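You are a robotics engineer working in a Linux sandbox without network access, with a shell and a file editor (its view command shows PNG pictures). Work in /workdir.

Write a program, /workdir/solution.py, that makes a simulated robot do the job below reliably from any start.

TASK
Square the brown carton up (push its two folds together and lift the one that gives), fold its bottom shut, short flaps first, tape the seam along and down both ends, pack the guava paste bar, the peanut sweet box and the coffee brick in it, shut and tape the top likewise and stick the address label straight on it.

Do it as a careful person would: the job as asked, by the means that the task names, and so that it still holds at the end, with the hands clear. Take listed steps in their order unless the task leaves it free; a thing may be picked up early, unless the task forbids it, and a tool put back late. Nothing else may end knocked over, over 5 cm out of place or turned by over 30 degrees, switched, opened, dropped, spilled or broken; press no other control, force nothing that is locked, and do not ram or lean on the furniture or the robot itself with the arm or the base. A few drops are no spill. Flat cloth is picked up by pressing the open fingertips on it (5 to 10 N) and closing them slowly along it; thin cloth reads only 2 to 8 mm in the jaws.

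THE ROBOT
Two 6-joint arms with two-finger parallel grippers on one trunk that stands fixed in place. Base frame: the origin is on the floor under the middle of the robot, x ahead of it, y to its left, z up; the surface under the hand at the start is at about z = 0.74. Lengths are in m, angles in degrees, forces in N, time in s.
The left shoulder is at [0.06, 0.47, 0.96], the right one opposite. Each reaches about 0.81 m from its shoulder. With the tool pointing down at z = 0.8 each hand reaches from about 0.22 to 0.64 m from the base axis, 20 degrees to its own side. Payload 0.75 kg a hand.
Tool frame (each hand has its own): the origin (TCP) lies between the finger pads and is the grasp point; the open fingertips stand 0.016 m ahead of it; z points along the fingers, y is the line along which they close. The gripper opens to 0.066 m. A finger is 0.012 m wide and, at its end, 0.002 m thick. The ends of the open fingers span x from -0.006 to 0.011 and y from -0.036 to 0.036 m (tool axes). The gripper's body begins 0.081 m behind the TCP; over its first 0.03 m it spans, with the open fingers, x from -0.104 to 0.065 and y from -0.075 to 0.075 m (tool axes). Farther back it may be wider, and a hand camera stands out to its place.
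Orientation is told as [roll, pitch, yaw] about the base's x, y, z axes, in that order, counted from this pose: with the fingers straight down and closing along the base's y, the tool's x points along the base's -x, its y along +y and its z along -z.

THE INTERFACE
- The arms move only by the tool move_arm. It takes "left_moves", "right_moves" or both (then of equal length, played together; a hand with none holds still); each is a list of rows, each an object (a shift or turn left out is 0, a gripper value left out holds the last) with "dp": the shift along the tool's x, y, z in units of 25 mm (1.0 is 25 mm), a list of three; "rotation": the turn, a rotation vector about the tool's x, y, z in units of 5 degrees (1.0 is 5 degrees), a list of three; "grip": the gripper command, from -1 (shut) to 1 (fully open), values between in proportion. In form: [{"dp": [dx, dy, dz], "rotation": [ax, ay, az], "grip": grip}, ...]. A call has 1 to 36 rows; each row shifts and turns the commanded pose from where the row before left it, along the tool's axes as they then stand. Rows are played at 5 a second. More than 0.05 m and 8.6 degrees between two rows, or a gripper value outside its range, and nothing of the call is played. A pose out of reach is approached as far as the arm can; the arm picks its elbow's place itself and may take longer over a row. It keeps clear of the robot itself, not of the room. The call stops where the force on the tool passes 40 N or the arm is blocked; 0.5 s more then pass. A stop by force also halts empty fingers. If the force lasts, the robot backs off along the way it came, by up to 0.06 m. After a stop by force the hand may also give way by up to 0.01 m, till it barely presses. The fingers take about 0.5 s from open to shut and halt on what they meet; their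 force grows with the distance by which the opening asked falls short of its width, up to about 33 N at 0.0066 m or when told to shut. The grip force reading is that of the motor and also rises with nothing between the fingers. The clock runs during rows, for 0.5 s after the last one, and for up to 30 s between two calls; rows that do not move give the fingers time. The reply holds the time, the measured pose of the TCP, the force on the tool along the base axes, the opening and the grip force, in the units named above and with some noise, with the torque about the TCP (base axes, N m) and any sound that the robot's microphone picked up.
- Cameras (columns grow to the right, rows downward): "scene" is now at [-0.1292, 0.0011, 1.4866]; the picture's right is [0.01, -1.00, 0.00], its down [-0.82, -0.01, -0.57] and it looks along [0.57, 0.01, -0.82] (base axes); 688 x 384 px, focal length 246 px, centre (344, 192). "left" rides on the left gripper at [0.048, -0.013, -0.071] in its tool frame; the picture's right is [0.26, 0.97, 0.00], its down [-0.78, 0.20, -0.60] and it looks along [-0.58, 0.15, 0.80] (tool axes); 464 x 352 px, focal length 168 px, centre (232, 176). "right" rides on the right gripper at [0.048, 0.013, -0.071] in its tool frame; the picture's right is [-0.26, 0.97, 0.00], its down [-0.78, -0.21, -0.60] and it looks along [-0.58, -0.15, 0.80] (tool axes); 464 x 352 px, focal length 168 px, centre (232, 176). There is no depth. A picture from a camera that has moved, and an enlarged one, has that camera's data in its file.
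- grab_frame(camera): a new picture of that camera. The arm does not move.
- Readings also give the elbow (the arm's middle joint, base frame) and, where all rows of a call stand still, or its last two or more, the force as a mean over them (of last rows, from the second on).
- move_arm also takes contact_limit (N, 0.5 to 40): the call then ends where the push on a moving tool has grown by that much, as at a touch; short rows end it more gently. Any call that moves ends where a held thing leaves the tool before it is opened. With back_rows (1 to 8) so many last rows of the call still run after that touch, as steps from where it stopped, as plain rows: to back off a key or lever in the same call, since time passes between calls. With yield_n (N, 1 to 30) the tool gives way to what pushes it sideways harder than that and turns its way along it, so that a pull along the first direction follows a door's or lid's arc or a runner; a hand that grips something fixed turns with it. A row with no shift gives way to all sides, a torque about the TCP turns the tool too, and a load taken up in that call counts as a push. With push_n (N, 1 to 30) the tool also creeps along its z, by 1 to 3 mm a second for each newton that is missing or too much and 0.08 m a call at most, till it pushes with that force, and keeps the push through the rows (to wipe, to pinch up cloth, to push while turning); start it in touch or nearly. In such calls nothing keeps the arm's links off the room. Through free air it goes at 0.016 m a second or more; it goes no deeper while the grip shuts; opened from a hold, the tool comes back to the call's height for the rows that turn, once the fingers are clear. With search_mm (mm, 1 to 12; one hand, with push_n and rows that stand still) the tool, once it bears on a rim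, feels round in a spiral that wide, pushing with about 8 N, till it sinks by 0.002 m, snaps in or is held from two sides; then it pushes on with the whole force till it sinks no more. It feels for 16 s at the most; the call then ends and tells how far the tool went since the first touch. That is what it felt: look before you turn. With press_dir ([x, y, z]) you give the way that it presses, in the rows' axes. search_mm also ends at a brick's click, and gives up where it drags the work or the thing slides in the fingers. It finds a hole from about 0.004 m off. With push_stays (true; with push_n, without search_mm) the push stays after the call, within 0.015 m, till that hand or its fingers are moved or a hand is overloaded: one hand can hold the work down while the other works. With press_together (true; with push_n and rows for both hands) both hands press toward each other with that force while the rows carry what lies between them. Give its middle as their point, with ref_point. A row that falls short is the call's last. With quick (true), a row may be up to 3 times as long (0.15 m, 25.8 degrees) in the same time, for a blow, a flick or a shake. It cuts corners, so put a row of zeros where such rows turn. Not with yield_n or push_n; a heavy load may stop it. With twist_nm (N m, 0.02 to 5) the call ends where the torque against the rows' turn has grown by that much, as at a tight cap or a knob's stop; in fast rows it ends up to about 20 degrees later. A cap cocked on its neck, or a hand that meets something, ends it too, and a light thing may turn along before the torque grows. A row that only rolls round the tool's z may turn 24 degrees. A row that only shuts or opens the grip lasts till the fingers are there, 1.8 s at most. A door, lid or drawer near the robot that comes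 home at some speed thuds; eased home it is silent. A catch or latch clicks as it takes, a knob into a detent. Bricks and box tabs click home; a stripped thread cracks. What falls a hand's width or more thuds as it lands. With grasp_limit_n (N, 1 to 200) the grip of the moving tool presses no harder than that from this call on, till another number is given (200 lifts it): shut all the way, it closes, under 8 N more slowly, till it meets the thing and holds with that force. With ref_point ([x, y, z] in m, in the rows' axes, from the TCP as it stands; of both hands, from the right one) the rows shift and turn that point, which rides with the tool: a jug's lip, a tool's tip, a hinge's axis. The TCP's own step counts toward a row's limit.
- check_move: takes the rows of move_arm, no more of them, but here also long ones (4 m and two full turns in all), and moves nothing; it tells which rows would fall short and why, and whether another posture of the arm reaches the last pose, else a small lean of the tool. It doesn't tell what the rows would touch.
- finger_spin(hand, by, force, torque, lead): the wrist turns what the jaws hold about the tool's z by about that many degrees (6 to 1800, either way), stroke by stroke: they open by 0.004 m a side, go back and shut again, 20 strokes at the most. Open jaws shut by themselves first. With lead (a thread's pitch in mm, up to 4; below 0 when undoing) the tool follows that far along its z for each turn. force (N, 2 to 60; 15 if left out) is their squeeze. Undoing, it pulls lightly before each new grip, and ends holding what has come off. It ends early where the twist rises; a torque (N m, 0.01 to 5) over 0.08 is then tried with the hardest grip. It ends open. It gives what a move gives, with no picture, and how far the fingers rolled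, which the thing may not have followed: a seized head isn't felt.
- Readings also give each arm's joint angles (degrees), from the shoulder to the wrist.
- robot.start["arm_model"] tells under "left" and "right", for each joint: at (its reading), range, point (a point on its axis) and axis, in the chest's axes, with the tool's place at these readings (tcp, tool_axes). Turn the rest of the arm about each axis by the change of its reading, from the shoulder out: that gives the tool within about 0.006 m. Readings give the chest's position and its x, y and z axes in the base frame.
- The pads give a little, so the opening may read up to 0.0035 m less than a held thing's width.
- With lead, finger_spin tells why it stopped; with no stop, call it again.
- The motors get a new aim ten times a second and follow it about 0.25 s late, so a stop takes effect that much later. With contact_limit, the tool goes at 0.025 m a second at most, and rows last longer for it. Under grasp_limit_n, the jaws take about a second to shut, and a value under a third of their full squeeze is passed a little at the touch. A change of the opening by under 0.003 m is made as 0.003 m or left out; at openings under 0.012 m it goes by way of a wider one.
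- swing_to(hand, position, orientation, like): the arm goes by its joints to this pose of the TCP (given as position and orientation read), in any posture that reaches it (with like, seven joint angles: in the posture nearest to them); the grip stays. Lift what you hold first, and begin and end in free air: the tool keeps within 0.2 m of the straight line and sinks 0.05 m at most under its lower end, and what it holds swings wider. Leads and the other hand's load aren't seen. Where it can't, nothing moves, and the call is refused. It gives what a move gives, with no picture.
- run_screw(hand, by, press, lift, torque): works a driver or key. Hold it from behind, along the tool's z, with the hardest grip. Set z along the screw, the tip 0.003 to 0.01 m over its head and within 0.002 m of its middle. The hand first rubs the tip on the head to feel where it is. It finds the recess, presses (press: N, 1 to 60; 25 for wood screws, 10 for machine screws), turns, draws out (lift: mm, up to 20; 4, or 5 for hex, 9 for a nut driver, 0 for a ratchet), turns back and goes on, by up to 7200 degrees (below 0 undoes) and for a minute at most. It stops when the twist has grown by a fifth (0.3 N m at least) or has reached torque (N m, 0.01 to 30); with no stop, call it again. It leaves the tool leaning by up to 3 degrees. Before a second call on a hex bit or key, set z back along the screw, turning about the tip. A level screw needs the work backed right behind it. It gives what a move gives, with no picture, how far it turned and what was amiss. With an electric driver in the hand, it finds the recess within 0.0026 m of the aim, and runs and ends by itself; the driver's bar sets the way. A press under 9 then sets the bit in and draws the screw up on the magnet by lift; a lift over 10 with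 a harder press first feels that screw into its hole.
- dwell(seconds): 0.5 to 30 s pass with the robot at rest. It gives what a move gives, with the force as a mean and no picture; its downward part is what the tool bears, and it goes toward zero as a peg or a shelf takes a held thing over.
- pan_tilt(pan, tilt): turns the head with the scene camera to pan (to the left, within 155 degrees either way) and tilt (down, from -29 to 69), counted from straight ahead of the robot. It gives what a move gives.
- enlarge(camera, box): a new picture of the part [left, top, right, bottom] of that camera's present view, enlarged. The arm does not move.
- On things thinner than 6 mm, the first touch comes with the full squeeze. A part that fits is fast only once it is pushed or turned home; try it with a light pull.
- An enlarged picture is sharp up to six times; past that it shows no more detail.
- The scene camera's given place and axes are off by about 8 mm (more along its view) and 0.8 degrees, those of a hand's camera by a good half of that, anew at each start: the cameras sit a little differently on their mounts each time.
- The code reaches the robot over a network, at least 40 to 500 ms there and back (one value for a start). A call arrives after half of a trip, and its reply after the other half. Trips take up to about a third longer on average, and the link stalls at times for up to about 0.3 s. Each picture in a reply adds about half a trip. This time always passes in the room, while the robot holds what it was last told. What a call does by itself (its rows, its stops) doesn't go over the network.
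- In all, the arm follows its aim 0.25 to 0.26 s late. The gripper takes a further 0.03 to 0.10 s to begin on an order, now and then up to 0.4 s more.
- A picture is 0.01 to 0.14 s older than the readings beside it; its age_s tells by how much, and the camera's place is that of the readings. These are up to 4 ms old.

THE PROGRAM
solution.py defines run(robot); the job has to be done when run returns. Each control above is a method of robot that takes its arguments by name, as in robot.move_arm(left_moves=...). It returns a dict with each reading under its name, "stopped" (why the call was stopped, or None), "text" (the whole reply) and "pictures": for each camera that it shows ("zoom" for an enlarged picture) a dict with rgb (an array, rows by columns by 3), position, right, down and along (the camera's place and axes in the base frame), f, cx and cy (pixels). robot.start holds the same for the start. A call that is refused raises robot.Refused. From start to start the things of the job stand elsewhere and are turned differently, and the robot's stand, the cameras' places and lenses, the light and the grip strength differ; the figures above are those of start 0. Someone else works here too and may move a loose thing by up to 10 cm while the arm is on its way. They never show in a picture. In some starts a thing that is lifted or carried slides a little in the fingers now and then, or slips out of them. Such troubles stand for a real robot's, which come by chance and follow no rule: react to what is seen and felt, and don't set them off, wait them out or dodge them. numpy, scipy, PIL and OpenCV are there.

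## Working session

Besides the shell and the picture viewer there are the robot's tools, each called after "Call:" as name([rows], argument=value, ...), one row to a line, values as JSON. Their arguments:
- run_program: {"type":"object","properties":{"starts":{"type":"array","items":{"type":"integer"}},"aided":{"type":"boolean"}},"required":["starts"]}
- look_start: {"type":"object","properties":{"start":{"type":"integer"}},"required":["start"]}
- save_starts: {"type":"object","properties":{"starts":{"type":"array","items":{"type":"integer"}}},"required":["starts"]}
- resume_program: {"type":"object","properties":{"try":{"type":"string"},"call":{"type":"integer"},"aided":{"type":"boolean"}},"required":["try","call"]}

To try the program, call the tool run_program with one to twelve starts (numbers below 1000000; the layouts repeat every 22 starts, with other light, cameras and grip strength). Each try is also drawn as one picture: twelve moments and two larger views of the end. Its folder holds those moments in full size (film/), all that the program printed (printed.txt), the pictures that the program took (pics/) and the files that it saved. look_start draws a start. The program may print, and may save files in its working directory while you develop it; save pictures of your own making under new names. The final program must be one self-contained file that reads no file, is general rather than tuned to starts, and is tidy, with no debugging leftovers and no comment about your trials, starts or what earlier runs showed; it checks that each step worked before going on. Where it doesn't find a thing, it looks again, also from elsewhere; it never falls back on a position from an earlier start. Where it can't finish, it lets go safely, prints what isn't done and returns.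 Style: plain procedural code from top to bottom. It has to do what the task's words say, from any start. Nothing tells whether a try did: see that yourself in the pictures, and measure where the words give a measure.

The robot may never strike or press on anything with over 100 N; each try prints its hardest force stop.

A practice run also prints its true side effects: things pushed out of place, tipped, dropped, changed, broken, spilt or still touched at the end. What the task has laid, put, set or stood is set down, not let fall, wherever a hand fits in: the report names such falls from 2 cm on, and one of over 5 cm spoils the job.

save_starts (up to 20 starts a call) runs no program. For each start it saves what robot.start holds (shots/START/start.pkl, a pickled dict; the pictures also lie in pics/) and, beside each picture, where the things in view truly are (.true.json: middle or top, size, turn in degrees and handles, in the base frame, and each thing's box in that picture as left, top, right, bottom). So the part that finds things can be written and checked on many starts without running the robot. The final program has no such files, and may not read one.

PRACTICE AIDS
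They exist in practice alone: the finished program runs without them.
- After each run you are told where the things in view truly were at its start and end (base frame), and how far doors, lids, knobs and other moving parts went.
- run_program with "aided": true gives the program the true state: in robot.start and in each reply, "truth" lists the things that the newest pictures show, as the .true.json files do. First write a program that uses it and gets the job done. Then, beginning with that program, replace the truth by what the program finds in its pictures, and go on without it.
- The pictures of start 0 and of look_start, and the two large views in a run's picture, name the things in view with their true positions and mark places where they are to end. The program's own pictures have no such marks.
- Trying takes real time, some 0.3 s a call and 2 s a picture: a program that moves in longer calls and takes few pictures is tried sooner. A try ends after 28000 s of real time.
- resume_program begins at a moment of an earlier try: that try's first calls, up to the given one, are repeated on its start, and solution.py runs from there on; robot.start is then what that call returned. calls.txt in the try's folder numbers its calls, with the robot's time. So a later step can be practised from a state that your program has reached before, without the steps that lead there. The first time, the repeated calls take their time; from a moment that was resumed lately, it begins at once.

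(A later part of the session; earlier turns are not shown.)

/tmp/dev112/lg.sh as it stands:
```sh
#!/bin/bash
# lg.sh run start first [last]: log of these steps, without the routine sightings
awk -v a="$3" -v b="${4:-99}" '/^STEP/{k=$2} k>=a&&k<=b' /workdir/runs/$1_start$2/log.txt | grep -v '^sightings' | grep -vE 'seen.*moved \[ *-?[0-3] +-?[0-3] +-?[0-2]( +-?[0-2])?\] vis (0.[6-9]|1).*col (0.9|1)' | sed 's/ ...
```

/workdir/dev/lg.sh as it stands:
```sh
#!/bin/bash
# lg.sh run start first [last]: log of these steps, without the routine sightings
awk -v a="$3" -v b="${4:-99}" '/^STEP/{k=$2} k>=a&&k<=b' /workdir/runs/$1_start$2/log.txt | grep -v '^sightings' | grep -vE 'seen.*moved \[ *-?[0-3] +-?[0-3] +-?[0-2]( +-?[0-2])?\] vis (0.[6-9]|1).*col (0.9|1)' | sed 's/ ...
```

```bash
cd /workdir/dev; cat tape.py pack.py label.py job.py
```

```text
# ---------------------------------------------------------------- taping

ROLLER, HANDLE = V(0.1415, -0.0505, 0), V(-0.047, -0.017, -0.006)


def gun_hold(slant):
    """The tool's axes in the gun's, with the fingers at that slant to the handle."""
    return rot(Y, -slant) @ DOWN @ rot(Z, 180)


def gun_pose(roller, yaw, lean):
    """The hand's pose that stands the gun on its roller there, with the handle leaning ahead along the seam."""
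    x = rot(along(yaw), -lean) @ -Z
    R = np.stack([x, np.cross(-along(yaw), x), -along(yaw)], 1) @ S['gun'][1].T
    return roller - R @ S['gun'][0], R


def held_gun(*x):
    """The gun's origin and axes in the tool's, when it sits that far from its usual place."""
    G = turned(V(*x[3:])) @ gun_hold(47).T
    return V(*x[:3]) - G @ HANDLE, G


def note_gun(x):
    origin, G = held_gun(*x)
    S['gun'] = origin + G @ ROLLER, G
    bear('right', 4.5, origin + G @ V(0.02, 0, 0), S['gun'][0])


def holds_gun():
    return 0.012 < width('right') < 0.03


def see_gun():
    """See how the gun sits in the hand."""
    def shape(*x):
        origin, G = held_gun(*x)
        return placed(BAND + GUN, p + R @ origin, R @ G)
    p, R = now('right')
    pictures = [picture('right'), close_up(p - 0.05 * Z, 0.55)]
    x = fit(pictures, shape, np.zeros(6), V(0.005, 0.002, 0.005, 2, 4, 2), trust=100); tell('gun', x * ([1000] * 3 + [1] * 3), shares(pictures, shape(*x))); fitted(pictures, shape(*x))
    require(holds_gun() and shares(pictures, shape(*x))[1] > 0.65, 'the tape gun is not in the hand')
    note_gun(x)
    require(np.linalg.norm(x[:3]) < 0.016 and x[4] > -10, 'the tape gun has slid in the fingers')


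def gun_grasp(x, z, slant, point=HANDLE):
    return V(*x[:2], GUN_LEVEL + z) + rot(Z, x[2]) @ point, rot(Z, x[2]) @ gun_hold(slant)


def roller():
    p, R = now('right')
    return p + R @ S['gun'][0]


def take_gun():
    def over(z):
        return gun_grasp(x, z, 20)
    x = find_gun()
    swing('right', over(0.14), V(0, 0, 0, 0, 0, -130))
    go('right', over(0.045), grip=0.5, hold=1)
    learn('right')
    x = stays(flat_on(GUN, GUN_LEVEL), x, 0.6, 'right')
    go('right', over(0), speed=0.06)
    grip('right', -1, grasp_limit_n=200); sh('shut','right')
    if not holds_gun():
        grip('right', 0.6)
        raise Trouble('the tape gun is not between the fingers')
    S.setdefault('gun place', x)
    note_gun(np.zeros(6))
    go('right', over(0.17), speed=0.08)


def lay_gun():
    """Lift the gun clear of the carton and lay it back, nose first; it pivots in the fingers till it lies flat."""
    def over(z):
        return gun_grasp(S['gun place'], z, 28, ROLLER - S['gun'][1].T @ S['gun'][0])
    (p, R), at = now('right'), roller()
    high = TABLE + INVERTED + 0.035
    go('right', [(p + max(high - at[2], 0) * Z, R), (p + V(0.45, -0.25, high) - at, R)], speed=0.1, push=0 * Z)
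    go('right', [over(0.22), over(0.13)], speed=0.15)
    learn('right')
    go('right', over(0.015), speed=0.06)
    go('right', over(0.015), push_n=7, press_dir=list(over(0)[1].T @ -Z), hold=10); sh('laid','right')
    bear('right')
    grip('right', 0.6)
    go('right', back(S['goal']['right'], 0.03), speed=0.05)
    shift('right', 0.12 * Z)


def hold_seam():
    """Press both long flaps shut with the left hand's fingers astride the seam."""
    def fingers(z):
        return poke(m + 0.07 * along(yaw + 90) + (S['rim'] + z) * Z, yaw - 90, 48)
    m, yaw = find_carton()
    swing('left', fingers(0.14), V(0, 0, 0, -90, 0, 90))
    go('left', fingers(0.075), grip=1)
    arrive('left')
    go('left', fingers(0.018), speed=0.05, push=-12 * Z)
    go('left', fingers(0.008), speed=0.02, grip=0.3, push=-16 * Z)
    press('left', 20); sh('held','left',a=True)


def find_seam():
    """The middle and turn of the shut carton, put right by the dark line between its flaps where that shows."""
    def darkness(x):
        line = m + x[0] * along(yaw) + (S['rim'] + 0.002) * Z + np.outer(np.linspace(-0.115, 0.03, 50), along(yaw + x[1] + 90))
        left, middle, right = sample(P, light, V(*[line + d * along(yaw) for d in (-0.003, 0, 0.003)]))
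        return np.clip(np.minimum(left, right) - middle, 0, 0.4).mean()
    x = confirm(carton(S['rim'], 90, 90, 90), S['carton'], 0.8)
    require(x is not None, 'the carton has shifted')
    m, yaw = V(*x[:2], TABLE), x[2]
    P = close_up(m + S['rim'] * Z, 0.4)
    light = np.log(grey(P).astype('f') + 10)
    best = max(((n, turn) for n in np.arange(-0.012, 0.012, 0.0005) for turn in np.arange(-4, 4, 0.4)), key=darkness); tell('seam', V(*best), darkness(best))
    return (m + best[0] * along(yaw), yaw + best[1]) if darkness(best) > 0.15 else (m, yaw)


def run_tape():
    """Roll a strip up the far wall, along the seam and down the near wall, and cut it there."""
    def at(e, z, lean, n=0.003):
        return gun_pose(m + e * along(yaw + 90) + n * along(yaw) + (rim + 0.002 + z) * Z, yaw, lean)
    def roll(way, push, speed=0.025, **options):
        """Returns whether tape was heard to come off the roll."""
        go('right', [at(*w) for w in way], speed=speed, push=push, **options); rolled(way[-1], m, yaw, rim, S['r'].get('heard'))
        return 'rip' in S['r'].get('heard', '')
    def roll_on(*places):
        for e in places:
            down = list(at(e, 0, 0)[1].T @ -Z)
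            any(roll([(e, 0.012, 0)], 2 * t - 12 * Z, 0.035, push_n=newtons, press_dir=down, hold=1) for newtons in (10, 12, 14))
            require(abs(roller()[2] - TABLE - rim - 0.014) < 0.014, 'the roller is not on the carton')
    def anchor(z):
        return poke(m + 0.058 * along(yaw) - 0.02 * t + (rim + z) * Z, -100, 50)
    (m, yaw), rim = find_carton(), S['rim']
    go('right', [at(-0.18, 0.19 - rim, 10, -0.19), at(-0.18, 0.125 - rim, 3, -0.19)], speed=0.12, turn=25)
    learn('right')
    hold_seam()
    m, yaw = find_seam()
    t, end = along(yaw + 90), 0.1355
    see_gun(); rolled((-0.18,0.125-rim,3), m, yaw, rim)
    go('right', [at(-0.18, 0.125 - rim, 3, -0.1), at(-0.17, -0.04, 3), at(-0.155, -0.06, 3)], speed=0.08)
    arrive('right')
    for z in (-0.053, -0.033, -0.012):
        stuck = any(roll([(-end + 0.01, z, 3)], newtons * t + 2 * Z, hold=2) for newtons in (5, 7))
        require(stuck or z < -0.05, 'the tape does not stick to the far end')
    roll([(-end + 0.002, 0.01, 3), (-end + 0.008, 0.02, 3), (-0.1, 0.016, 0)], 0 * t)
    roll_on(-0.1, -0.08, -0.06, -0.04, -0.02)
    S.update(short=90, near=90, far=90)
    p, R = S['goal']['left']
    go('left', [(p + 0.05 * Z, R), (p + V(0, 0.16, 0.08), R)], push=0 * Z)
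    swing('left', back(anchor(0.05), 0.08))
    roll_on(0, 0.02, 0.04, 0.06)
    go('left', anchor(0.03), grip=0.4)
    learn('left')
    go('left', anchor(0.004), speed=0.04, push=-10 * Z)
    press('left', 20)
    roll_on(0.08, 0.1)
    roll([(0.104, 0.036, 0)], 1 * t, 0.03)
    roll([(0.135, 0.034, 40), (0.148, 0.022, 56), (0.148, -0.016, 56)], 1 * t, 0.04)
    S['cmd']['right'] = S['cmd']['right'][0] - lag('right') * Z, S['cmd']['right'][1]
    roll([(0.146, -0.028, 56)], 0 * t)
    for z in (-0.03, -0.05):
        any(roll([(end - 0.005, z, 56)], -newtons * t, hold=1) for newtons in (4, 6.5))
    for lean in (46, 38, 32):
        roll([(end - 0.007, -0.05, lean)], -5 * t, turn=12)
    roll([(end + 0.012, -0.045, 45), (end + 0.015, 0.0, 52), (0.13, 0.035, 55)], 0 * t, 0.05)


def taped():
    """Whether the tape's stronger colour shows against the bare card all along the seam and down the near wall."""
    m, yaw = find_carton()
    t, top = along(yaw + 90), m + (S['rim'] + 0.002) * Z
    P = close_up(top - 0.03 * Z, 0.55); keep('taped',P)
    line = V(*[top + e * t for e in np.linspace(-0.11, 0.11, 12)], *[top + 0.1235 * t - z * Z for z in (0.012, 0.03)])
    strength = cv2.cvtColor(cv2.GaussianBlur(P['rgb'].astype('f') / 255, (0, 0), 1), cv2.COLOR_RGB2HSV)[..., 1]
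    left, middle, right = sample(P, strength, V(*[line + d * along(yaw) for d in (-0.045, 0, 0.045)])); tell('tape', middle - np.maximum(left, right))
    return np.all(middle - np.maximum(left, right) > 0.1)


def tape():
    carry(TAPING)
    take_gun()
    try:
        run_tape()
    finally:
        if holds_gun():
            lay_gun()
    withdraw()
    require(taped(), 'the tape is not all along the seam and down both ends')


# ---------------------------------------------------------------- packing

def ware_pose(p, azimuth, lean=0.0):
    """The left hand round a ware whose underside has its middle at p."""
    turn = rot(along(azimuth), lean)
    return p + turn @ (0.035 * Z - 0.002 * along(azimuth)), turn @ aim(azimuth, 20)


def grasp_for(x):
    """From which end a ware is better taken, and how many degrees the arm then has to spare."""
    def spare(azimuth, z):
        pose = ware_pose(V(*x[:2], TABLE + z), azimuth)
        q = joints('left', pose)
        return min(margin('left', pose), q[2] - 35, abs(q[4]) - 8)
    return max((min(spare(a, 0), spare(a, 0.1)), a) for a in (x[2], x[2] + 180))


def draw_near(name, x):
    """Press on a ware that lies too far off, and drag it toward the shoulder."""
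    def fingers(d, z):
        return poke(top - d * along(out) + z * Z, out, np.interp(way - d, (0, 0.2), (12, 40)))
    top = V(*x[:2], TABLE + GOODS[name][1][2])
    out, way = heading(top - SHOULDER['left']), max(np.linalg.norm((top - SHOULDER['left'])[:2]) - 0.52, 0.03)
    down = {'push_n': 5, 'press_dir': list(fingers(0, 0)[1].T @ -Z)}
    swing('left', fingers(0.03, 0.08))
    go('left', fingers(0, 0.025), grip=0)
    stays(ware(name), x, 0.4, 'left')
    learn('left')
    go('left', fingers(0, 0.004), speed=0.03, hold=5, **down); sh('on','left')
    go('left', fingers(way, 0.004), speed=0.05, **down); sh('drawn','left')
    go('left', fingers(way, 0.1))
    learn('left')
    park('left')


def holds_ware():
    return 0.045 < width('left') < 0.062


def pick(name):
    def over(z):
        return ware_pose(V(*x[:2], TABLE + z), azimuth + wrap(x[2] - azimuth, 180))
    x = find_ware(name)
    if grasp_for(x)[0] < 5:
        draw_near(name, x)
        x = find_ware(name)
    azimuth = grasp_for(x)[1]; tell('grasp', grasp_for(x))
    swing('left', over(0.13))
    go('left', over(0.065), grip=1)
    go('left', over(0.048), speed=0.05, hold=1)
    learn('left')
    x = stays(ware(name), x, 0.6, 'left')
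    go('left', over(0.036), speed=0.03, hold=1)
    arrive('left', within=0.002); sh('over','left')
    go('left', over(0), speed=0.05)
    grip('left', -1, grasp_limit_n=14); sh('shut','left')
    if not holds_ware():
        grip('left', 1)
        raise Trouble('the %s is not between the fingers' % name)
    bear('left', GOODS[name][2])
    go('left', over(0.08), speed=0.1)
    shift('left', 0.3 * (V(0.4, 0.35, TABLE) - V(*x[:2], TABLE)) + 0.14 * Z)


def place(name, side):
    """Lay the held ware across the carton's floor: at its left end (1), its right end (-1) or in the middle (0)."""
    def at(n, e, z, lean):
        return ware_pose(m + n * along(yaw) + e * along(yaw + 90) + (0.0075 + z) * Z, yaw, lean)
    m, yaw = find_carton()
    swing('left', at(0, 0.2, 0.23, -10))
    go('left', at(0, 0.03, 0.215, -10))
    m, yaw = find_carton()
    require(holds_ware(), 'the %s has slipped out' % name)
    go('left', at(0, 0.03, 0.195, -10), speed=0.05)
    learn('left'); snap('entry',span=None,cam='left')
    go('left', [at(0, 0.02, 0.165, -8), at(0.02, 0.015, 0.125, -5), at(0.02, 0.01, 0.08, 0), at(0.006, 0.02 * side, 0.055, 10 * side)], speed=0.08)
    go('left', [at(0.006, 0.06 * side, 0.03, 22 * side), at(0.01, 0.089 * side, 0.012 * abs(side), 25 * side)], speed=0.05, hold=1); sh('down','left')
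    bear('left')
    grip('left', 1)
    go('left', [at(0.012, 0.075 * side, 0.04, 22 * side), at(0.016, 0.02 * side, 0.07, 10 * side), at(0.02, 0.01, 0.12, -5), at(0.02, 0.03, 0.19, -10)], speed=0.1); snap('out',span=None,cam='left')
    go('left', at(0, 0.2, 0.23, -10))


def pack(name, side):
    if not holds_ware():
        pick(name)
    place(name, side)
    park('left')


# ---------------------------------------------------------------- the label

PEELING, LAYING = V(0, 0, 0, -90, 0, 90), V(0, 0, 0, 50, 0, 90)


def label_pose(c, yaw, skew, e, z, slant):
    """The right hand's fingertips, e from the near end of a label at c and z over it, when the label slants down from them."""
    point = c + (e - 0.057) * along(yaw) - 0.012 * along(yaw + 90) + z * Z
    return tip(point, rot(Z, yaw) @ rot(Y, slant) @ rot(Z, skew) @ frame(X, Z))


def label_place():
    """The middle and turn that the label is to have: on the carton's right flap, along the seam."""
    m, yaw = find_carton()
    return m - 0.045 * along(yaw) + (UPRIGHT + 0.002) * Z, yaw - 90


def peel_label():
    """Pinch the label's free end and peel it off its feeder. Returns the angle between fingers and label."""
    def spare(skew):
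        poses = [label_pose(c, x[2], skew, *w) for w in ((-0.03, 0.04, 18), (0.013, 0.006, 18), (0.033, 0.1, 28), (0.033, 0.17, 25))]
        return min(min(margin('right', pose, PEELING), abs(joints('right', pose, PEELING)[4]) - 10) for pose in poses) - 0.2 * abs(skew - 50)
    def at(*w):
        return label_pose(c, x[2], skew, *w)
    x = find('label', flat_on(LABEL, FEEDER), range(-60, 61, 15), -1, 0.5)
    c = V(*x[:2], FEEDER)
    skew = max(range(25, 76, 5), key=spare); tell('skew', skew, spare(skew))
    swing('right', back(at(0, 0.03, 18), 0.06), PEELING)
    go('right', back(at(0.013, 0.006, 18), 0.05), grip=0.1, speed=0.05)
    arrive('right')
    stays(flat_on(LABEL, FEEDER), x, 0.5)
    go('right', at(0.013, 0.006, 18), speed=0.04, hold=1)
    grip('right', -1, grasp_limit_n=200); sh('shut','right'); snap('pinch',c,0.35)
    go('right', [at(*w) for w in ((0.015, 0.02, 22), (0.022, 0.04, 27), (0.033, 0.065, 28), (0.033, 0.1, 28))], speed=0.04)
    go('right', at(0.033, 0.17, 25), speed=0.08); snap('peeled',c+0.1*Z,0.4)
    require(confirm(flat_on(LABEL, FEEDER), x, 0.5) is None, 'the label is still on its feeder')
    return skew


def lay_label():
    """Set the label's far end on the carton, lower the rest after it, and let go."""
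    def at(*w):
        return label_pose(c, yaw, skew, *w)
    carry(LABELLING)
    skew = peel_label()
    c, yaw = label_place()
    glide({'right': joints('right', at(0.03, 0.13, 25), LAYING)})
    c, yaw = label_place()
    go('right', at(0.03, 0.09, 25), speed=0.05)
    arrive('right'); snap('over',c+0.05*Z,0.4)
    for a, slant in ((48, 30), (42, 30), (36, 28), (28, 26), (20, 24), (12, 22), (6, 22)):
        go('right', at(0.114 - 0.1 * np.cos(np.radians(a)), 0.1 * np.sin(np.radians(a)), slant), speed=0.03, hold=1)
    grip('right', -0.4)
    go('right', back(S['goal']['right'], 0.035), speed=0.02)
    shift('right', 0.13 * Z)
    park('right')


def press_label():
    """Dab the label down from end to end."""
    def fingers(e, z):
        return poke(V(*x[:2], level + z) + e * along(x[2]), x[2], 12)
    c, yaw = label_place()
    level = c[2]
    x = confirm(flat_on(LABEL, level), V(*c[:2], yaw), 0.5)
    require(x is not None, 'the label is not on the carton'); tell('label', (x - V(*c[:2], yaw)) * (1000, 1000, 1))
    swing('right', fingers(0.048, 0.1))
    go('right', fingers(0.048, 0.02), grip=0.3)
    arrive('right')
    for e in np.linspace(0.048, -0.048, 8):
        go('right', fingers(e, 0.014), speed=0.05)
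        go('right', fingers(e, 0), speed=0.04, push=-7 * Z, hold=2); e>0.04 and sh('dab','right')
        go('right', fingers(e, 0.016), push=0 * Z)
    withdraw()
    c, yaw = label_place()
    x = confirm(flat_on(LABEL, level), V(*c[:2], yaw), 0.5); snap('label',c,0.4)
    require(x is not None and abs(x[2] - yaw) < 10, 'the label does not lie straight')


# ---------------------------------------------------------------- the job

def erect():
    stand(square())


def shutting(end):
    return [('folding the %s short flaps' % end, fold_short), ('folding the %s long flaps' % end, fold_long), ('taping the ' + end, tape)]


STEPS = [('calibrating', calibrate), ('squaring the carton up', erect), *shutting('bottom'), ('turning the carton over', flip),
         *[('packing the ' + name, pack, name, side) for name, side in zip(GOODS, (-1, 1, 0))],
         *shutting('top'), ('laying the label on', lay_label), ('pressing the label down', press_label)]
```

```bash
cd /workdir/dev; cat dbg.py all.py; diff old/r112/flap.py flap.py; cat dry.py | head -40
```

```text
import json
np.set_printoptions(precision=4, suppress=True, linewidth=200)
T = {}
HEARD=[]
def heard():
    h=','.join(HEARD); HEARD.clear(); return h and 'HEARD '+h
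def note(r):
    S['calls'] = S.get('calls', -1) + 1
    if r.get('heard'): HEARD.append(r['heard'])
    for t in r.get('truth', []): T[t['name'].replace('brown carton ', '')] = dict(t, at=S['r']['clock'])
DRY=False
def expect(f):
    if not f(): raise SystemExit('expect')
def said(why):
    if 'reach' in why: print([(k,v) for k,v in S['r'].items() if 'reach' in k])
    print('  stop:', re.sub(r'stopped in |the force on the tool |; the commanded.*| by as much as was asked|\(the readings.*?\)', '', why))
def check_reach(h, pose, q):
    if margin(h, pose, q) < -3 and S.get('warned') != S['r']['clock']: print('  !reach', h, pose[0], q.round()); S['warned'] = S['r']['clock']
def tell(*a): print('  ',*[np.round(x,3) if isinstance(x,(np.ndarray,tuple)) else x for x in a])
def snap(name, p=(0.42, 0.0, 0.85), span=0.8, cam='scene'):
    if DRY: return
    if cam not in S['whole']: picture(cam)
    P = picture(cam) if (span is None or cam!='scene' and span==0.8) else close_up(V(*p), span, cam)
    keep(name, P); return P
def preset(k):
    """calibration of start 4 or 5, for resumed experiments"""
    o,m=CAL[k]
    for h in HANDS: S['offset'][h]=V(*o[h]); adopt(h)
    for c in m: S['mount'][c]=V(*m[c])
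    for c in m: picture(c)
CAL={4: ({'left': [0.9154, -0.2947, 0.1355, -1.8893, 1.3519, -1.3371], 'right': [-1.4699, -0.3031, -0.0953, 4.6031, 1.4582, 2.4503]}, {'left': [-0.0002, 0.0022, 0.0013, 0.2342, 0.349, -0.196], 'right': [0.0002, 0.0013, -0.0007, 0.2928, 0.0021, -0.0226], 'scene': [-0.0048, 0.0002, 0.019, 0.4811, -0.6196, -0.0441]}), 5: ({'left': [1.4463, -0.2844, 0.251, -2.6118, 0.3499, 1.3432], 'right': [-1.1647, 0.1252, -0.3412, 4.1278, -0.6461, -2.4669]}, {'left': [-0.0045, -0.0026, -0.007, 0.1322, -0.0987, 0.0588], 'right': [0.0012, -0.0038, -0.0025, 0.2167, -0.1618, -0.024], 'scene': [0.0064, -0.0045, -0.0021, 0.257, -0.6133, -0.7371]})}
def plain(v):
    if isinstance(v, dict): return {k: plain(x) for k, x in v.items()}
    if isinstance(v, (list, tuple)): return [plain(x) for x in v]
    return v.tolist() if isinstance(v, (np.ndarray, np.generic)) else v
def keep(name, P, **extra):
    if DRY: return
    S['n'] = S.get('n', 0) + 1
    cv2.imwrite('s%02d_%s.png' % (S['n'], name), P['rgb'][..., ::-1])
    json.dump(plain({k: v for k, v in P.items() if k not in ('rgb','maps')} | {'truth': T, 'extra': extra, 'cal': [S['offset'],S['mount']], 'r': {k: v for k, v in S['r'].items() if k.startswith(('left', 'right', 'clock'))}}), open('s%02d_%s.json' % (S['n'], name), 'w'))
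def sh(tag, *hs, a=False):
    t = ' '.join('|%s %s lag %s F%s' % (h[0], ' '.join('%.0f' % (1000*x) for x in now(h)[0]), ','.join('%.0f' % (1000*x) for x in lag(h)), ','.join('%.0f' % x for x in force(h))) + (' w%.1f' % (1000*width(h)) if 0.001 < width(h) < 0.064 else '') for h in hs)
    print('%s %.0fs %s %s %s' % (tag, S['r']['clock'], t, angles() if a else '', heard()))
def angles():
    if not T: return ''
    return ' '.join('%s=%.0f' % (''.join(w[0] for w in k.split()), t['now']) for k, t in sorted(T.items(), key=lambda kv: kv[0].split()[::-1]) if 'now' in t and t['at'] == S['r']['clock'] and abs(t['now']) > 2.5 and abs(t['now']-90) > 1.1 and k not in ('back wall','right wall')) + ''.join(' %s%s %s' % (k[:2], [round(1000*x) for x in T[k].get('top', T[k].get('centre'))], T[k].get('yaw','')) for k in ([k for k in ('inside','brown carton','back wall') if k in T and T[k]['at'] == S['r']['clock']][:1]))

import builtins, traceback
def print(*a):
    """details go to log.txt; only say() reaches the reply"""
    if DRY: return builtins.print(*a)
    with open('log.txt', 'a') as f: builtins.print(*a, file=f)
def say(*a):
    print(*a)
    if not DRY: builtins.print(*a)
def seen(P, shape, guess, x, camera, visible, coloured, spilt):
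    parts = shape(*x); name = parts[-1][0] + str(len(parts)); im = P['rgb'].copy()
    print('   seen %s %s %s moved %s vis %.2f col %.2f spilt %.2f' % (name, camera, np.round(x * (1000, 1000, 1, 1)[:len(x)]).astype(int), np.round((x - guess) * (1000, 1000, 1, 1)[:len(x)]).astype(int), visible, coloured, spilt))
    if coloured < 0.9 or visible < 0.5:
        for m in paint(P, parts).values(): cv2.drawContours(im, cv2.findContours(m, cv2.RETR_LIST, cv2.CHAIN_APPROX_NONE)[0], -1, (0, 255, 0), 1)
        keep('poor_' + name, {**P, 'rgb': im})
def where(e):
    return ' '.join('%s:%d' % (f.name, f.lineno) for f in traceback.extract_tb(e.__traceback__) if f.name not in ('attempt', 'play', 'move', 'go', 'require', 'run', 'main', 'do_steps'))
def failed(step, trouble):
    say('TROUBLE #%d %.0fs %s | %s' % (S['calls'], S['r']['clock'], str(trouble)[:150], where(trouble))); sh('at', *HANDS); snap('trouble')
    S['troubles'] = S.get('troubles', 0) + 1
    if S['troubles'] >= GIVE_UP and 'moved while' not in str(trouble): raise SystemExit('trouble')
GIVE_UP = 3
def calibrated(sightings):
    print('sightings', len(sightings), 'CAL', plain([{k: v.round(4) for k, v in S[n].items()} for n in ('offset', 'mount')]))
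def fitted(pictures, parts):
    if DRY: return
    for P in pictures:
        im=P['rgb'].copy()
        for m in paint(P, parts).values(): cv2.drawContours(im, cv2.findContours(m, cv2.RETR_LIST, cv2.CHAIN_APPROX_NONE)[0], -1, (0, 255, 0), 1)
        keep('fit', {**P, 'rgb': im})
def rolled(w, m, yaw, rim, h=None):
    if DRY: return
    B = np.stack([along(yaw + 90), along(yaw), Z], 1); p, R = now('right'); f = lambda v: ','.join('%.0f' % x for x in v)
    print('   roll %.0f,%.0f,%.0f at %s F %s w%.1f %s' % (1000 * w[0], 1000 * w[1], w[2], f(1000 * (p + R @ S['gun'][0] - m - (rim + 0.002) * Z) @ B), f(force('right') @ B), 1000 * width('right'), heard()))
def do_steps(first, last=99):
    for k, (what, step, *args) in list(enumerate(STEPS))[first:last + 1]:
        print('STEP %d #%d %.0fs %s %s' % (k, S['calls'], S['r']['clock'], what, plain([S[k] for k in ('carton','rim','short','near','far','gun place') if k in S]))); S['step'] = k
        attempt(step, *args)
    say('ALL DONE %.0fs' % S['r']['clock'])
def recall(run):
    """calibration from an earlier run's log, for resumed experiments"""
    CAL['x'] = eval(run); preset('x')
def run(robot):
    begin(robot)
    try: main(robot)
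    except BaseException as e:
        say('ABORT step', S.get('step'), repr(e), '' if isinstance(e, SystemExit) else where(e))
def gun_truth():
    for cam in ('scene','right','left'):
        take(S['robot'].grab_frame(camera=cam)); t=T.get('red tape gun')
        if t and t['at']==S['r']['clock']: break
    else: print('  gun unseen')
    c=V(*t['centre'])
    if t['tilt']<2: return c, rot(Z,t['yaw'])
    G0=now('right')[1]@S['gun'][1]
    def res(v):
        G=Rot.from_rotvec(v).as_matrix()@G0
        return np.r_[(G@V(-0.0954,-0.0173,0)-(V(*t['handles'][0])-c))/0.001,(np.degrees(np.arccos(G[2,2]))-t['tilt'])/0.5,(np.degrees(v)@G0[:,0])/0.3]
    return c, Rot.from_rotvec(least_squares(res,np.zeros(3)).x).as_matrix()@G0
def box_now():
    t=T['brown carton']; ts=[T[k] for k in ('left wall','right wall','back wall') if k in T]
    if T['left wall']['at']==T.get('right wall',{'at':0})['at']>t['at']:
        a=[T[k] for k in ('left wall','right wall')]; m=(V(*a[0]['centre'])+V(*a[1]['centre']))/2; return V(m[0],m[1],TABLE), wrap(heading(V(*a[0]['centre'])-m)-90-45,180)+45
    o=max(ts,key=lambda v:v['at']); yaw=wrap(t['yaw']+90-45,180)+45; c=V(*t['centre']); n=along(yaw)*np.sign((V(*o['centre'])-c)@along(yaw))
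    return V(*(c+0.0867*n)[:2],TABLE), yaw
def gs(w,m,yaw,rim,h0=None):
    r0=S['r']; gs1(w,m,yaw,rim); S['r']={**S['r'],'heard':r0.get('heard','')}
def gs1(w,m,yaw,rim):
    """true roller in the box's axes; twist of the gun in the grip about its own handle, pivot and roller axes"""
    h=heard(); c,G=gun_truth(); mt,yt=box_now(); B=np.stack([along(yaw+90),along(yaw),Z],1); p,R=now('right'); f=lambda v:','.join('%.0f'%x for x in v)
    r=(c+G@ROLLER-mt-(rim+0.002)*Z)@np.stack([along(yt+90),along(yt),Z],1)
    print('   roll %.0f,%.0f,%.0f fk %s true %s psi%.0f axis %s twist %s F %s w%.1f box %s %s'%(1000*w[0],1000*w[1],w[2],f(1000*(p+R@S['gun'][0]-m-(rim+0.002)*Z)@B),f(1000*r),np.degrees(np.arctan2(-G[:,0]@B[:,0],-G[2,0])),f(np.degrees(V(G[:,2]@along(yt+90),G[2,2]))),f(rotvec(S['gun'][1].T@R.T@G)),f(force('right')@B),1000*width('right'),f([*(1000*(mt-m)@B)[:2],yt-yaw]),h))
def views(tag,m,yaw,rim):
    if DRY: return
    c,G=gun_truth(); box=box_now(); p,R=now('right'); ex=dict(gun=[c,G],box=box,seen=[m,yaw],hand=[p,R],held=S['gun'],rim=rim)
    keep(tag+'_scene',close_up(m+(rim+0.04)*Z-0.06*along(yaw+90),0.5),**ex)
    for h in HANDS: keep(tag+'_'+h,picture(h),**ex)
def main(robot):
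    do_steps(0)
    m, yaw = find_carton(); t = along(yaw + 90)
    swing('right', poke(m - 0.2 * t - 0.12 * along(yaw) + 0.13 * Z, yaw + 45, 50)); snap('farend', m - 0.1235 * t + 0.05 * Z, 0.4, 'right'); park('right')
18c18
<     stays(standing(), S['carton'], 0.8)
---
>     stays(standing, S['carton'], 0.8)
28c28
<     S['short'] = 84 if rim == INVERTED else 77
---
>     S['short'] = 80
42c42
<     stays(standing(), S['carton'], 0.8)
---
>     stays(standing, S['carton'], 0.8)
54c54
<         S.update(short=84, near=26)
---
>         S.update(short=85, near=26)
63c63
<     """Fold both long flaps in at once, pushing as hard as it takes. They would jam on short flaps that stand too high."""
---
>     """Fold both long flaps in at once, pushing as hard as it takes. The near one leads, lest they jam on the short flaps."""
79c79
<     if S['short'] < 80:
---
>     if S['near'] < 20:
85c85
<     stays(standing(), S['carton'], 0.8)
---
>     stays(standing, S['carton'], 0.8)
88c88
<     if not all(folds(angle) for angle in (12, 22, 30, 38, 48, 60, 75, 90)):
---
>     if not all(folds(angle) for angle in (12, 22, 30, 38, 48, 60, 75)):
90d89
<         S['short'] = 77
92c91
<     wait(6)
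---
>     move(**hands(90), speed=0.03, push=both(-max(f, 10) * Z), hold=30); sh('fold90',*HANDS,a=True)
# python3 dry.py [first last] [starts...] : dry-run ../solution.py on saved layouts: reach margins and clearances
import sys,pickle,collections,glob,json,traceback
exec(open('/workdir/solution.py').read()); exec(open('lay.py').read())
DRY=True
FINGER=lambda w:[V(x*(0.006+0.23*d),s*(w/2+k*(0.002+0.45*d)),TIP-d) for d in (0,0.015,0.03,0.05,0.07) for x in (-1,1) for s in (-1,1) for k in (0,1)]
BODY=[V(x,y,z) for x in (-0.02,0.02) for y in np.linspace(-0.075,0.075,5) for z in (-0.081,-0.111)]+[V(x,y,z) for x in (-0.11,-0.085,-0.06,0.035,0.065) for y in (-0.022,0.022) for z in (-0.081,-0.13)]+[V(0.03*np.cos(a),0.03*np.sin(a),z) for a in np.arange(6)*1.047 for z in (-0.15,-0.2)]
def boxd(pts,c,R,size):
    d=np.abs((pts-c)@R)-size/2; return (np.linalg.norm(np.maximum(d,0),axis=1)+np.minimum(d.max(1),0)).min()
def obstacles():
    O={}
    for n in GOODS:
        if n in W: O[n[:6]]=(V(*W[n][:2],TABLE+GOODS[n][1][2]/2),rot(Z,W[n][2]),GOODS[n][1])
    if 'gun' in W and not W.get('holding gun'):
        G=rot(Z,W['gun'][2]); c=V(*W['gun'][:2],0.769)
        O['roll']=(c+G@V(0.0355,0.011,0),G,V(0.104,0.058)); O['handle']=(c+G@V(-0.089,-0.017,0),G,V(0.128,0.02,0.03)); O['nose']=(c+G@V(0.11,-0.035,0),G,V(0.09,0.05,0.055))
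    O['feeder']=(V(*W['label'][:2],0.777)+0.026*along(W['label'][2]),rot(Z,W['label'][2]),V(0.118,0.12,0.075))
    if 'leaflet' in W: O['leaflet']=(W['leaflet'],rot(Y,32),V(0.01,0.44,0.31))
    if 'carton' in S and S.get('step',0) in (6,7,8) and any(f.name in('pick','draw_near') for f in traceback.extract_stack()): O['carton']=(V(*S['carton'][:2],TABLE+0.094),rot(Z,S['carton'][2]),V(0.177,0.247,0.188))
    if W.get('swinging'):
        if S.get('step',0)>1 or W.get('stood'): H=S['rim']+(0.085 if min(S['near'],S['far'])<50 else 0.055 if S['near']<60 else 0); O['BOX']=(V(*S['carton'][:2],TABLE+H/2),rot(Z,S['carton'][2]),V(0.177,0.247,H))
        elif len(W['tube'])==4: O['BOX']=(V(*W['tube'][:2],TABLE+0.088),rot(Z,W['tube'][2]),V(0.272,0.247,0.177))
    return O
def check_reach(h,pose,q):
    Q[h].append([margin(h,pose,q),*q]); pts=pose[0]+np.array(FINGER(WID[h])+BODY)@pose[1].T
    for n,(c,R,size) in obstacles().items():
        if len(size)==2:
            d=np.stack([np.linalg.norm((pts-c)[:,:2],axis=1)-size[0]/2,np.abs((pts-c)[:,2])-size[1]/2],1); d=(np.linalg.norm(np.maximum(d,0),axis=1)+np.minimum(d.max(1),0)).min()
        else: d=boxd(pts,c,R,size)
        C[h,n]=min(C.get((h,n),1),d)
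    C[h,'table']=min(C.get((h,'table'),1),pts[len(pts)-len(BODY):,2].min()-TABLE)
def caller():
    f=[f for f in traceback.extract_stack() if f.name not in ('withdraw','play','move','go','shift','move_arm','grip','swing','swing_to','glide','press','roll','clamped','carried','caller','park','report')][-1]; return f
def report(kind=''):
    f=caller(); out=[]
    for h,L in Q.items():
        L=np.array(L); i=L[:,0].argmin(); j=np.abs(np.diff(L[:,4])).max() if len(L)>1 else 0
        if L[i,0]<LIM or j>25: out.append('%s m=%.0f q=%s dq4=%.0f'%(h[0],L[i,0],L[i,1:].round().astype(int),j))
    for (h,n),d in C.items():
        if d<(0.035 if n=='BOX' else 0.015 if kind else GAP) and not (f.name in('pick','draw_near','place') and n==W.get('item','')[:6]) and not (f.name in ('take_gun','lay_gun') and n=='handle'): out.append('%s-%s %.0f'%(h[0],n,1000*d))
    if out: OUT.append('%s:%d%s %s'%(f.name,f.lineno,kind,' | '.join(out)))
```

```bash
cd /workdir/dev; for s in 6 7; do echo "== 112 $s"; W=210 ./lg.sh 112 $s 2 3 | head -50; done; echo; for s in 0 1; do echo "== 112 $s"; W=210 ./lg.sh 112 $s 2 3 | head -40; done
```

```text
== 112 6
STEP 2 #108 143s folding the bottom short flaps [[0.42975703222895345, 0.0013145386780423548, -0.10787101005143529], 0.187, 0, 0, 0]
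short 166s |l 435 93 915 lag -5,2,-10 F2,-5,10 |r 431 -91 912 lag -1,-2,-7 F3,6,10 lbf=139 rbf=141 in[415, 2, 921] -90.0 
shorts 168s lbf=83 rbf=84 in[416, 3, 921] -90.0 
STEP 3 #123 174s folding the bottom long flaps [[0.42955729828005024, 0.001194733016890547, -0.14837411621928367], 0.187, 84, 0, 0]
carried 189s |l 340 80 833 lag 1,0,-2 F-2,6,4 |r 475 -163 830 lag -1,3,3 F4,-2,-3 lbf=83 rbf=83 lw=88 in[393, -34, 921] -29.0 
fold12 f4 208s |l 453 43 1012 lag -3,0,-4 F-2,6,1 |r 374 -117 1008 lag -0,0,0 F-8,-8,0 bbf=10 fbf=11 lbf=83 rbf=83 lw=89 in[396, -30, 921] -29.0 
fold22 f5 209s |l 452 37 1010 lag -9,-5,-4 F-3,10,1 |r 380 -107 1006 lag -0,1,-0 F-8,-10,1 bbf=15 fbf=20 lbf=84 rbf=83 in[398, -30, 921] -29.0 
fold30 f7 210s |l 449 30 1010 lag -11,-6,-8 F3,7,5 |r 384 -100 1002 lag -1,2,-0 F-11,-14,4 bbf=24 fbf=24 lbf=84 rbf=84 btf=4 in[401, -26, 921] -29.0 
fold30 f11 211s |l 448 28 1009 lag -10,-4,-7 F0,11,4 |r 385 -99 1001 lag -1,1,0 F-8,-12,3 bbf=26 fbf=25 lbf=84 rbf=84 btf=4 in[400, -27, 921] -29.0 
fold38 f14 212s |l 423 6 996 lag 11,10,1 F3,6,4 |r 387 -89 992 lag 1,-1,4 F-10,-12,3 bbf=48 fbf=41 lbf=87 rbf=87 in[391, -29, 921] -25.0 
fold48 f11 214s |l 421 0 987 lag 9,7,0 F2,4,5 |r 390 -82 985 lag 2,-0,3 F-8,-9,4 bbf=57 fbf=51 lbf=88 rbf=88 in[391, -29, 921] -25.0 
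fold60 f8 215s |l 419 -4 976 lag 8,6,-1 F3,1,7 |r 394 -74 975 lag 2,-1,-0 F-7,-7,6 bbf=68 fbf=63 lbf=89 rbf=88 in[392, -27, 921] -25.0 
fold75 f7 217s |l 419 -8 960 lag 5,5,-3 F2,-0,8 |r 396 -69 959 lag 1,-2,-2 F-0,-1,8 bbf=81 fbf=79 in[392, -27, 921] -25.0 
fold90 f8 218s |l 423 -6 950 lag 1,4,-9 F3,-3,12 |r 397 -69 948 lag 1,-2,-7 F-0,-1,14 in[392, -28, 921] -25.0 
fold90 f12 219s |l 424 -6 950 lag 1,4,-9 F2,-2,14 |r 397 -69 948 lag 1,-2,-7 F2,0,15 in[392, -28, 921] -25.0 
fold90 f16 220s |l 424 -5 950 lag 0,2,-9 F2,-1,16 |r 397 -70 948 lag 1,-1,-7 F-1,1,18 in[392, -28, 921] -25.0 
fold90 f20 221s |l 425 -3 950 lag -1,1,-9 F4,-3,20 |r 398 -71 947 lag 0,-0,-7 F1,0,18 lbf=91 rbf=91 in[392, -28, 921] -25.0 
TROUBLE #159 224s the long flaps are stuck | fold_long:1030
at 224s |l 467 73 1012 lag -1,1,-3 F4,-3,-4 |r 354 -148 1008 lag 2,-0,1 F6,4,-1 
 seen brown5 scene [404 -34 66] moved [-6 3 5] vis 0.92 col 0.91 spilt 0.15
 seen brown5 scene [405 -34 66] moved [-8 -2 4] vis 0.92 col 0.91 spilt 0.15
 seen brown5 scene [405 -34 66] moved [-8 -2 5] vis 0.92 col 0.91 spilt 0.15
 seen brown5 left [397 -37 64] moved [-10 -94 17] vis 0.98 col 1.00 spilt 0.00
 seen brown5 scene [404 -34 66] moved [7 2 2] vis 0.92 col 0.91 spilt 0.16
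TROUBLE #178 240s something was moved while the hand was on its way | fold_long:1019 start_long:977 carry:899 stays:690
at 240s |l 303 135 867 lag -0,1,-3 F-3,3,4 |r 478 -204 873 lag 1,-0,1 F3,0,3 
 seen brown5 scene [405 -34 66] moved [8 2 2] vis 0.92 col 0.91 spilt 0.15
 seen brown5 scene [405 -34 66] moved [-8 -3 2] vis 0.92 col 0.91 spilt 0.15
 seen brown5 scene [405 -34 66] moved [-8 -2 2] vis 0.92 col 0.91 spilt 0.15
 seen brown5 left [398 -37 64] moved [ -9 -95 -45] vis 0.96 col 1.00 spilt 0.00
 seen brown5 scene [404 -34 66] moved [7 4 2] vis 0.92 col 0.91 spilt 0.16
TROUBLE #199 260s something was moved while the hand was on its way | fold_long:1019 start_long:977 carry:899 stays:690
at 260s |l 304 135 867 lag -1,0,-3 F-2,3,3 |r 479 -205 873 lag 0,-0,2 F3,0,3 
 seen brown5 scene [405 -34 66] moved [7 3 2] vis 0.92 col 0.91 spilt 0.15
 seen brown5 scene [405 -34 66] moved [-8 -3 2] vis 0.92 col 0.91 spilt 0.15
 seen brown5 scene [405 -34 66] moved [-8 -2 2] vis 0.92 col 0.91 spilt 0.15
 seen brown5 left [397 -37 64] moved [-10 -94 -45] vis 0.97 col 1.00 spilt 0.00
 seen brown5 scene [403 -34 66] moved [6 3 2] vis 0.92 col 0.91 spilt 0.15
ABORT step 3 Trouble('something was moved while the hand was on its way') fold_long:1019 start_long:977 carry:899 stays:690
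== 112 7
STEP 2 #108 170s folding the bottom short flaps [[0.42287445172029975, 0.002332682479645447, -0.298229559853021], 0.187, 0, 0, 0]
short 195s |l 419 91 907 lag 5,5,-2 F-4,-4,3 |r 421 -89 909 lag 1,-3,-4 F-2,3,7 lbf=140 rbf=140 in[426, 6, 921] -90.0 
shorts 198s lbf=84 rbf=79 in[426, 6, 921] -90.0 
STEP 3 #123 204s folding the bottom long flaps [[0.42270026878479877, 0.0022461990547831922, -0.46868988020094043], 0.187, 84, 0, 0]
carried 222s |l 340 81 832 lag 0,-2,-1 F-3,5,1 |r 476 -161 833 lag -2,1,0 F4,-2,0 lbf=83 rbf=79 lw=88 in[406, -31, 922] -30.0 
fold12 f4 244s |l 450 41 1010 lag -2,-0,-2 F-7,10,-0 |r 371 -118 1007 lag 0,0,1 F-7,-8,-0 bbf=8 fbf=10 lbf=83 rbf=79 in[407, -32, 921] -30.0 
fold22 f4 246s |l 453 37 1009 lag -11,-7,-3 F-5,12,1 |r 379 -110 1005 lag -2,3,1 F-10,-11,2 bbf=12 fbf=15 lbf=83 rbf=79 btf=3 in[411, -30, 921] -30.0 
fold22 f8 247s |l 454 36 1008 lag -12,-6,-3 F1,8,2 |r 379 -110 1005 lag -2,3,0 F-8,-12,2 bbf=12 fbf=16 lbf=83 rbf=80 btf=3 in[411, -30, 921] -30.0 
fold22 f11 248s |l 453 36 1008 lag -11,-5,-3 F3,13,2 |r 379 -109 1005 lag -2,2,0 F-9,-13,3 bbf=13 fbf=16 lbf=83 rbf=80 btf=3 in[411, -30, 921] -30.0 
fold30 f14 249s |l 459 38 1005 lag -22,-16,-4 F4,17,4 |r 384 -103 1003 lag -2,4,-1 F-14,-20,7 bbf=13 fbf=18 lbf=83 rbf=80 btf=6 ftf=-3 in[413, -25, 921] -30.0 
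 stop: row 2 (left hand): the arm was blocked (hand on something outside)
TROUBLE #152 251s a move was cut short (stopped in row 2 (left hand): the arm was blocked (hand on something outside)) | fold_long:1027 <genexpr>:1027 folds:1013
at 251s |l 466 46 1004 lag 0,0,0 F-5,6,-1 |r 385 -103 1002 lag 0,0,0 F1,-1,2 
 seen brown5 scene [425 -13 64] moved [17 25 3] vis 0.95 col 0.98 spilt 0.06
carried 276s |l 341 79 830 lag -1,1,1 F-1,2,1 |r 476 -163 835 lag -2,3,-2 F3,-3,-1 lbf=83 rbf=79 lw=88 in[409, -33, 921] -28.0 
fold12 f4 299s |l 448 41 1013 lag -2,1,-5 F-3,6,-0 |r 375 -119 1007 lag -1,-0,1 F-7,-6,0 bbf=8 fbf=11 lbf=83 rbf=79 in[406, -33, 921] -29.0 
fold22 f4 300s |l 452 39 1010 lag -11,-8,-5 F-4,10,1 |r 382 -111 1005 lag -2,2,1 F-9,-13,2 bbf=10 fbf=16 lbf=83 rbf=79 in[408, -30, 921] -29.0 
fold22 f8 302s |l 453 38 1010 lag -12,-7,-5 F0,12,3 |r 382 -110 1005 lag -2,1,1 F-9,-13,2 bbf=11 fbf=17 lbf=83 rbf=80 in[409, -29, 921] -29.0 
fold22 f11 303s |l 453 38 1009 lag -12,-7,-4 F4,12,2 |r 382 -109 1004 lag -2,0,1 F-11,-15,2 bbf=11 fbf=17 lbf=83 rbf=80 in[409, -29, 921] -29.0 
fold30 f14 304s |l 460 39 1006 lag -24,-17,-5 F1,20,4 |r 390 -105 1001 lag -6,5,1 F-14,-22,6 bbf=13 fbf=18 lbf=83 rbf=80 btf=6 ftf=-3 in[412, -23, 921] -29.0 
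 stop: row 2 (left hand): the arm was blocked (hand on something outside)
TROUBLE #188 306s a move was cut short (stopped in row 2 (left hand): the arm was blocked (hand on something outside)) | fold_long:1027 <genexpr>:1027 folds:1013
at 306s |l 467 47 1006 lag 0,0,0 F-5,5,-1 |r 392 -106 1001 lag 0,0,0 F1,-0,2 
 seen brown5 scene [423 -17 66] moved [14 22 3] vis 0.95 col 0.98 spilt 0.05
carried 327s |l 341 81 829 lag -1,-1,1 F-2,4,5 |r 475 -161 834 lag -1,2,-1 F10,4,-6 lbf=83 rbf=79 lw=88 in[413, -30, 921] -27.0 
 seen brown5 scene [416 -36 64] moved [6 4 1] vis 0.95 col 0.98 spilt 0.05
fold12 f4 350s |l 453 45 1007 lag -1,1,2 F-3,6,-1 |r 382 -118 1010 lag 1,-1,-1 F-6,-6,0 bbf=7 fbf=11 lbf=83 rbf=79 in[412, -32, 921] -27.0 
fold22 f4 351s |l 455 42 1007 lag -9,-8,-2 F-3,10,1 |r 389 -111 1005 lag -1,4,1 F-8,-10,2 bbf=10 fbf=17 lbf=83 rbf=79 in[414, -29, 921] -27.0 
fold22 f8 353s |l 456 42 1008 lag -10,-8,-2 F2,9,1 |r 390 -110 1006 lag -2,3,-0 F-6,-10,3 bbf=10 fbf=17 lbf=83 rbf=79 in[414, -29, 921] -27.0 
fold22 f11 354s |l 456 40 1008 lag -9,-6,-2 F8,8,3 |r 390 -110 1006 lag -1,3,-0 F-3,-9,4 bbf=11 fbf=17 lbf=83 rbf=80 in[414, -29, 921] -27.0 
fold30 f14 355s |l 460 41 1006 lag -18,-15,-4 F4,16,5 |r 395 -107 1002 lag -2,8,-1 F-13,-21,6 bbf=12 fbf=18 lbf=84 rbf=80 btf=4 in[415, -25, 921] -27.0 
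 stop: row 2 (left hand): the arm was blocked (hand on something outside)
TROUBLE #221 357s a move was cut short (stopped in row 2 (left hand): the arm was blocked (hand on something outside)) | fold_long:1027 <genexpr>:1027 folds:1013
at 357s |l 468 48 1004 lag 0,0,0 F-5,6,-1 |r 397 -107 1003 lag 0,0,0 F1,-0,2 
ABORT step 3 SystemExit('trouble') 

== 112 0
STEP 2 #108 152s folding the bottom short flaps [[0.4213126834826722, 0.001152161655514265, -0.22694020257396555], 0.187, 0, 0, 0]
short 175s |l 419 89 905 lag 3,5,-0 F5,-10,6 |r 418 -89 904 lag 3,-4,1 F-1,6,5 lbf=141 rbf=140 in[411, 3, 921] -90.0 
shorts 178s lbf=84 rbf=83 in[412, 3, 921] -90.0 
STEP 3 #123 184s folding the bottom long flaps [[0.42114018855083524, 0.0011273057496142829, -0.24880690582917683], 0.187, 84, 0, 0]
carried 200s |l 342 83 832 lag -2,-3,-1 F0,8,-1 |r 478 -165 832 lag -4,5,1 F7,-7,5 lbf=84 rbf=83 ftf=4 lw=88 in[400, -33, 921] -31.0 
 seen brown5 scene [395 -34 62] moved [-15 6 -1] vis 0.92 col 0.96 spilt 0.05
fold12 f4 219s |l 436 47 1012 lag -3,-1,-4 F-6,9,-0 |r 359 -115 1008 lag -0,1,0 F-8,-8,1 bbf=9 fbf=10 lbf=84 rbf=83 lw=89 in[386, -29, 921] -29.0 
fold22 f5 221s |l 435 39 1010 lag -7,-4,-5 F-5,10,1 |r 366 -105 1005 lag -2,1,1 F-8,-9,2 bbf=16 fbf=18 lbf=84 rbf=83 in[389, -28, 921] -29.0 
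fold30 f7 222s |l 432 31 1008 lag -9,-4,-6 F-4,11,2 |r 370 -97 1001 lag -1,2,0 F-9,-11,4 bbf=23 fbf=24 lbf=84 rbf=84 in[390, -27, 921] -29.0 
fold38 f11 223s |l 433 29 1005 lag -14,-10,-8 F4,12,9 |r 375 -89 999 lag -2,2,-3 F-10,-13,7 bbf=28 fbf=28 lbf=84 rbf=84 btf=3 in[394, -24, 921] -30.0 
fold38 f15 224s |l 412 11 997 lag 7,8,-0 F1,7,2 |r 374 -86 995 lag -1,-2,2 F-4,-7,3 bbf=45 fbf=36 lbf=87 rbf=86 in[386, -27, 921] -27.0 
fold48 f12 226s |l 407 4 988 lag 7,7,-0 F5,0,6 |r 377 -78 988 lag 0,-1,-0 F-6,-7,4 bbf=54 fbf=45 lbf=88 rbf=87 in[385, -27, 921] -27.0 
fold60 f9 227s |l 404 -3 978 lag 7,7,-3 F3,-1,7 |r 381 -71 978 lag -0,-2,-3 F-4,-3,6 bbf=64 fbf=57 lbf=88 rbf=88 in[386, -27, 921] -27.0 
fold75 f9 229s |l 401 -7 960 lag 8,7,-2 F2,-3,7 |r 383 -67 959 lag -0,-2,-2 F2,2,8 bbf=78 fbf=75 in[386, -26, 921] -27.0 
fold90 f9 230s |l 408 0 945 lag 1,0,-4 F-3,3,11 |r 382 -69 944 lag 1,0,-3 F2,0,12 in[385, -28, 921] -27.0 
longs 247s in[385, -27, 921] -27.0 
== 112 1
STEP 2 #108 175s folding the bottom short flaps [[0.4186921233530053, 0.00010436837416692895, 0.11889823089004603], 0.187, 0, 0, 0]
short 201s |l 417 92 905 lag 1,2,0 F4,-8,6 |r 416 -90 905 lag 3,-3,0 F-0,7,4 lbf=142 rbf=141 in[415, -3, 921] -90.0 
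shorts 204s lbf=84 rbf=84 in[415, -3, 921] -90.0 
STEP 3 #123 210s folding the bottom long flaps [[0.418470052259952, 0.0003264611545230846, 0.2994820236403274], 0.187, 84, 0, 0]
carried 229s |l 340 81 831 lag 0,-1,-1 F-6,12,8 |r 477 -163 832 lag -3,4,1 F3,-4,2 lbf=84 rbf=83 lw=88 in[399, -38, 922] -31.0 
 seen brown5 scene [401 -38 62] moved [-9 2 -1] vis 0.89 col 0.97 spilt 0.04
fold12 f4 252s |l 445 43 1013 lag -5,-1,-5 F-6,9,-0 |r 367 -118 1008 lag -2,-0,1 F-6,-7,1 bbf=10 fbf=10 lbf=84 rbf=83 lw=89 in[396, -37, 921] -31.0 
fold22 f5 254s |l 443 36 1012 lag -9,-5,-6 F-1,8,3 |r 372 -108 1004 lag -1,1,1 F-7,-7,1 bbf=16 fbf=17 lbf=84 rbf=83 in[399, -36, 921] -31.0 
fold30 f8 255s |l 438 26 1010 lag -8,-3,-8 F-6,14,4 |r 376 -100 1001 lag -1,1,1 F-8,-10,4 bbf=25 fbf=24 lbf=84 rbf=84 in[400, -36, 921] -31.0 
fold38 f11 256s |l 428 14 1001 lag -2,1,-4 F6,4,4 |r 381 -90 996 lag -1,-1,1 F-6,-9,4 bbf=38 fbf=33 lbf=86 rbf=86 in[400, -35, 921] -31.0 
fold48 f11 258s |l 420 5 990 lag 1,1,-2 F5,3,5 |r 385 -80 988 lag -2,-3,0 F-6,-6,6 bbf=51 fbf=45 lbf=88 rbf=87 in[400, -34, 921] -30.0 
fold60 f10 260s |l 415 -3 977 lag 3,3,-2 F4,-1,7 |r 389 -75 977 lag -2,-2,-3 F-3,-4,6 bbf=63 fbf=57 lbf=88 rbf=88 in[399, -35, 921] -30.0 
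fold75 f10 261s |l 410 -7 958 lag 5,4,-0 F2,-3,7 |r 390 -72 957 lag -1,-1,1 F0,1,7 bbf=79 fbf=76 in[399, -35, 921] -30.0 
fold90 f9 263s |l 416 -4 944 lag -0,0,-3 F3,-2,9 |r 389 -72 944 lag 1,-1,-3 F2,2,12 in[399, -34, 921] -30.0 
longs 282s in[400, -34, 921] -30.0 
```

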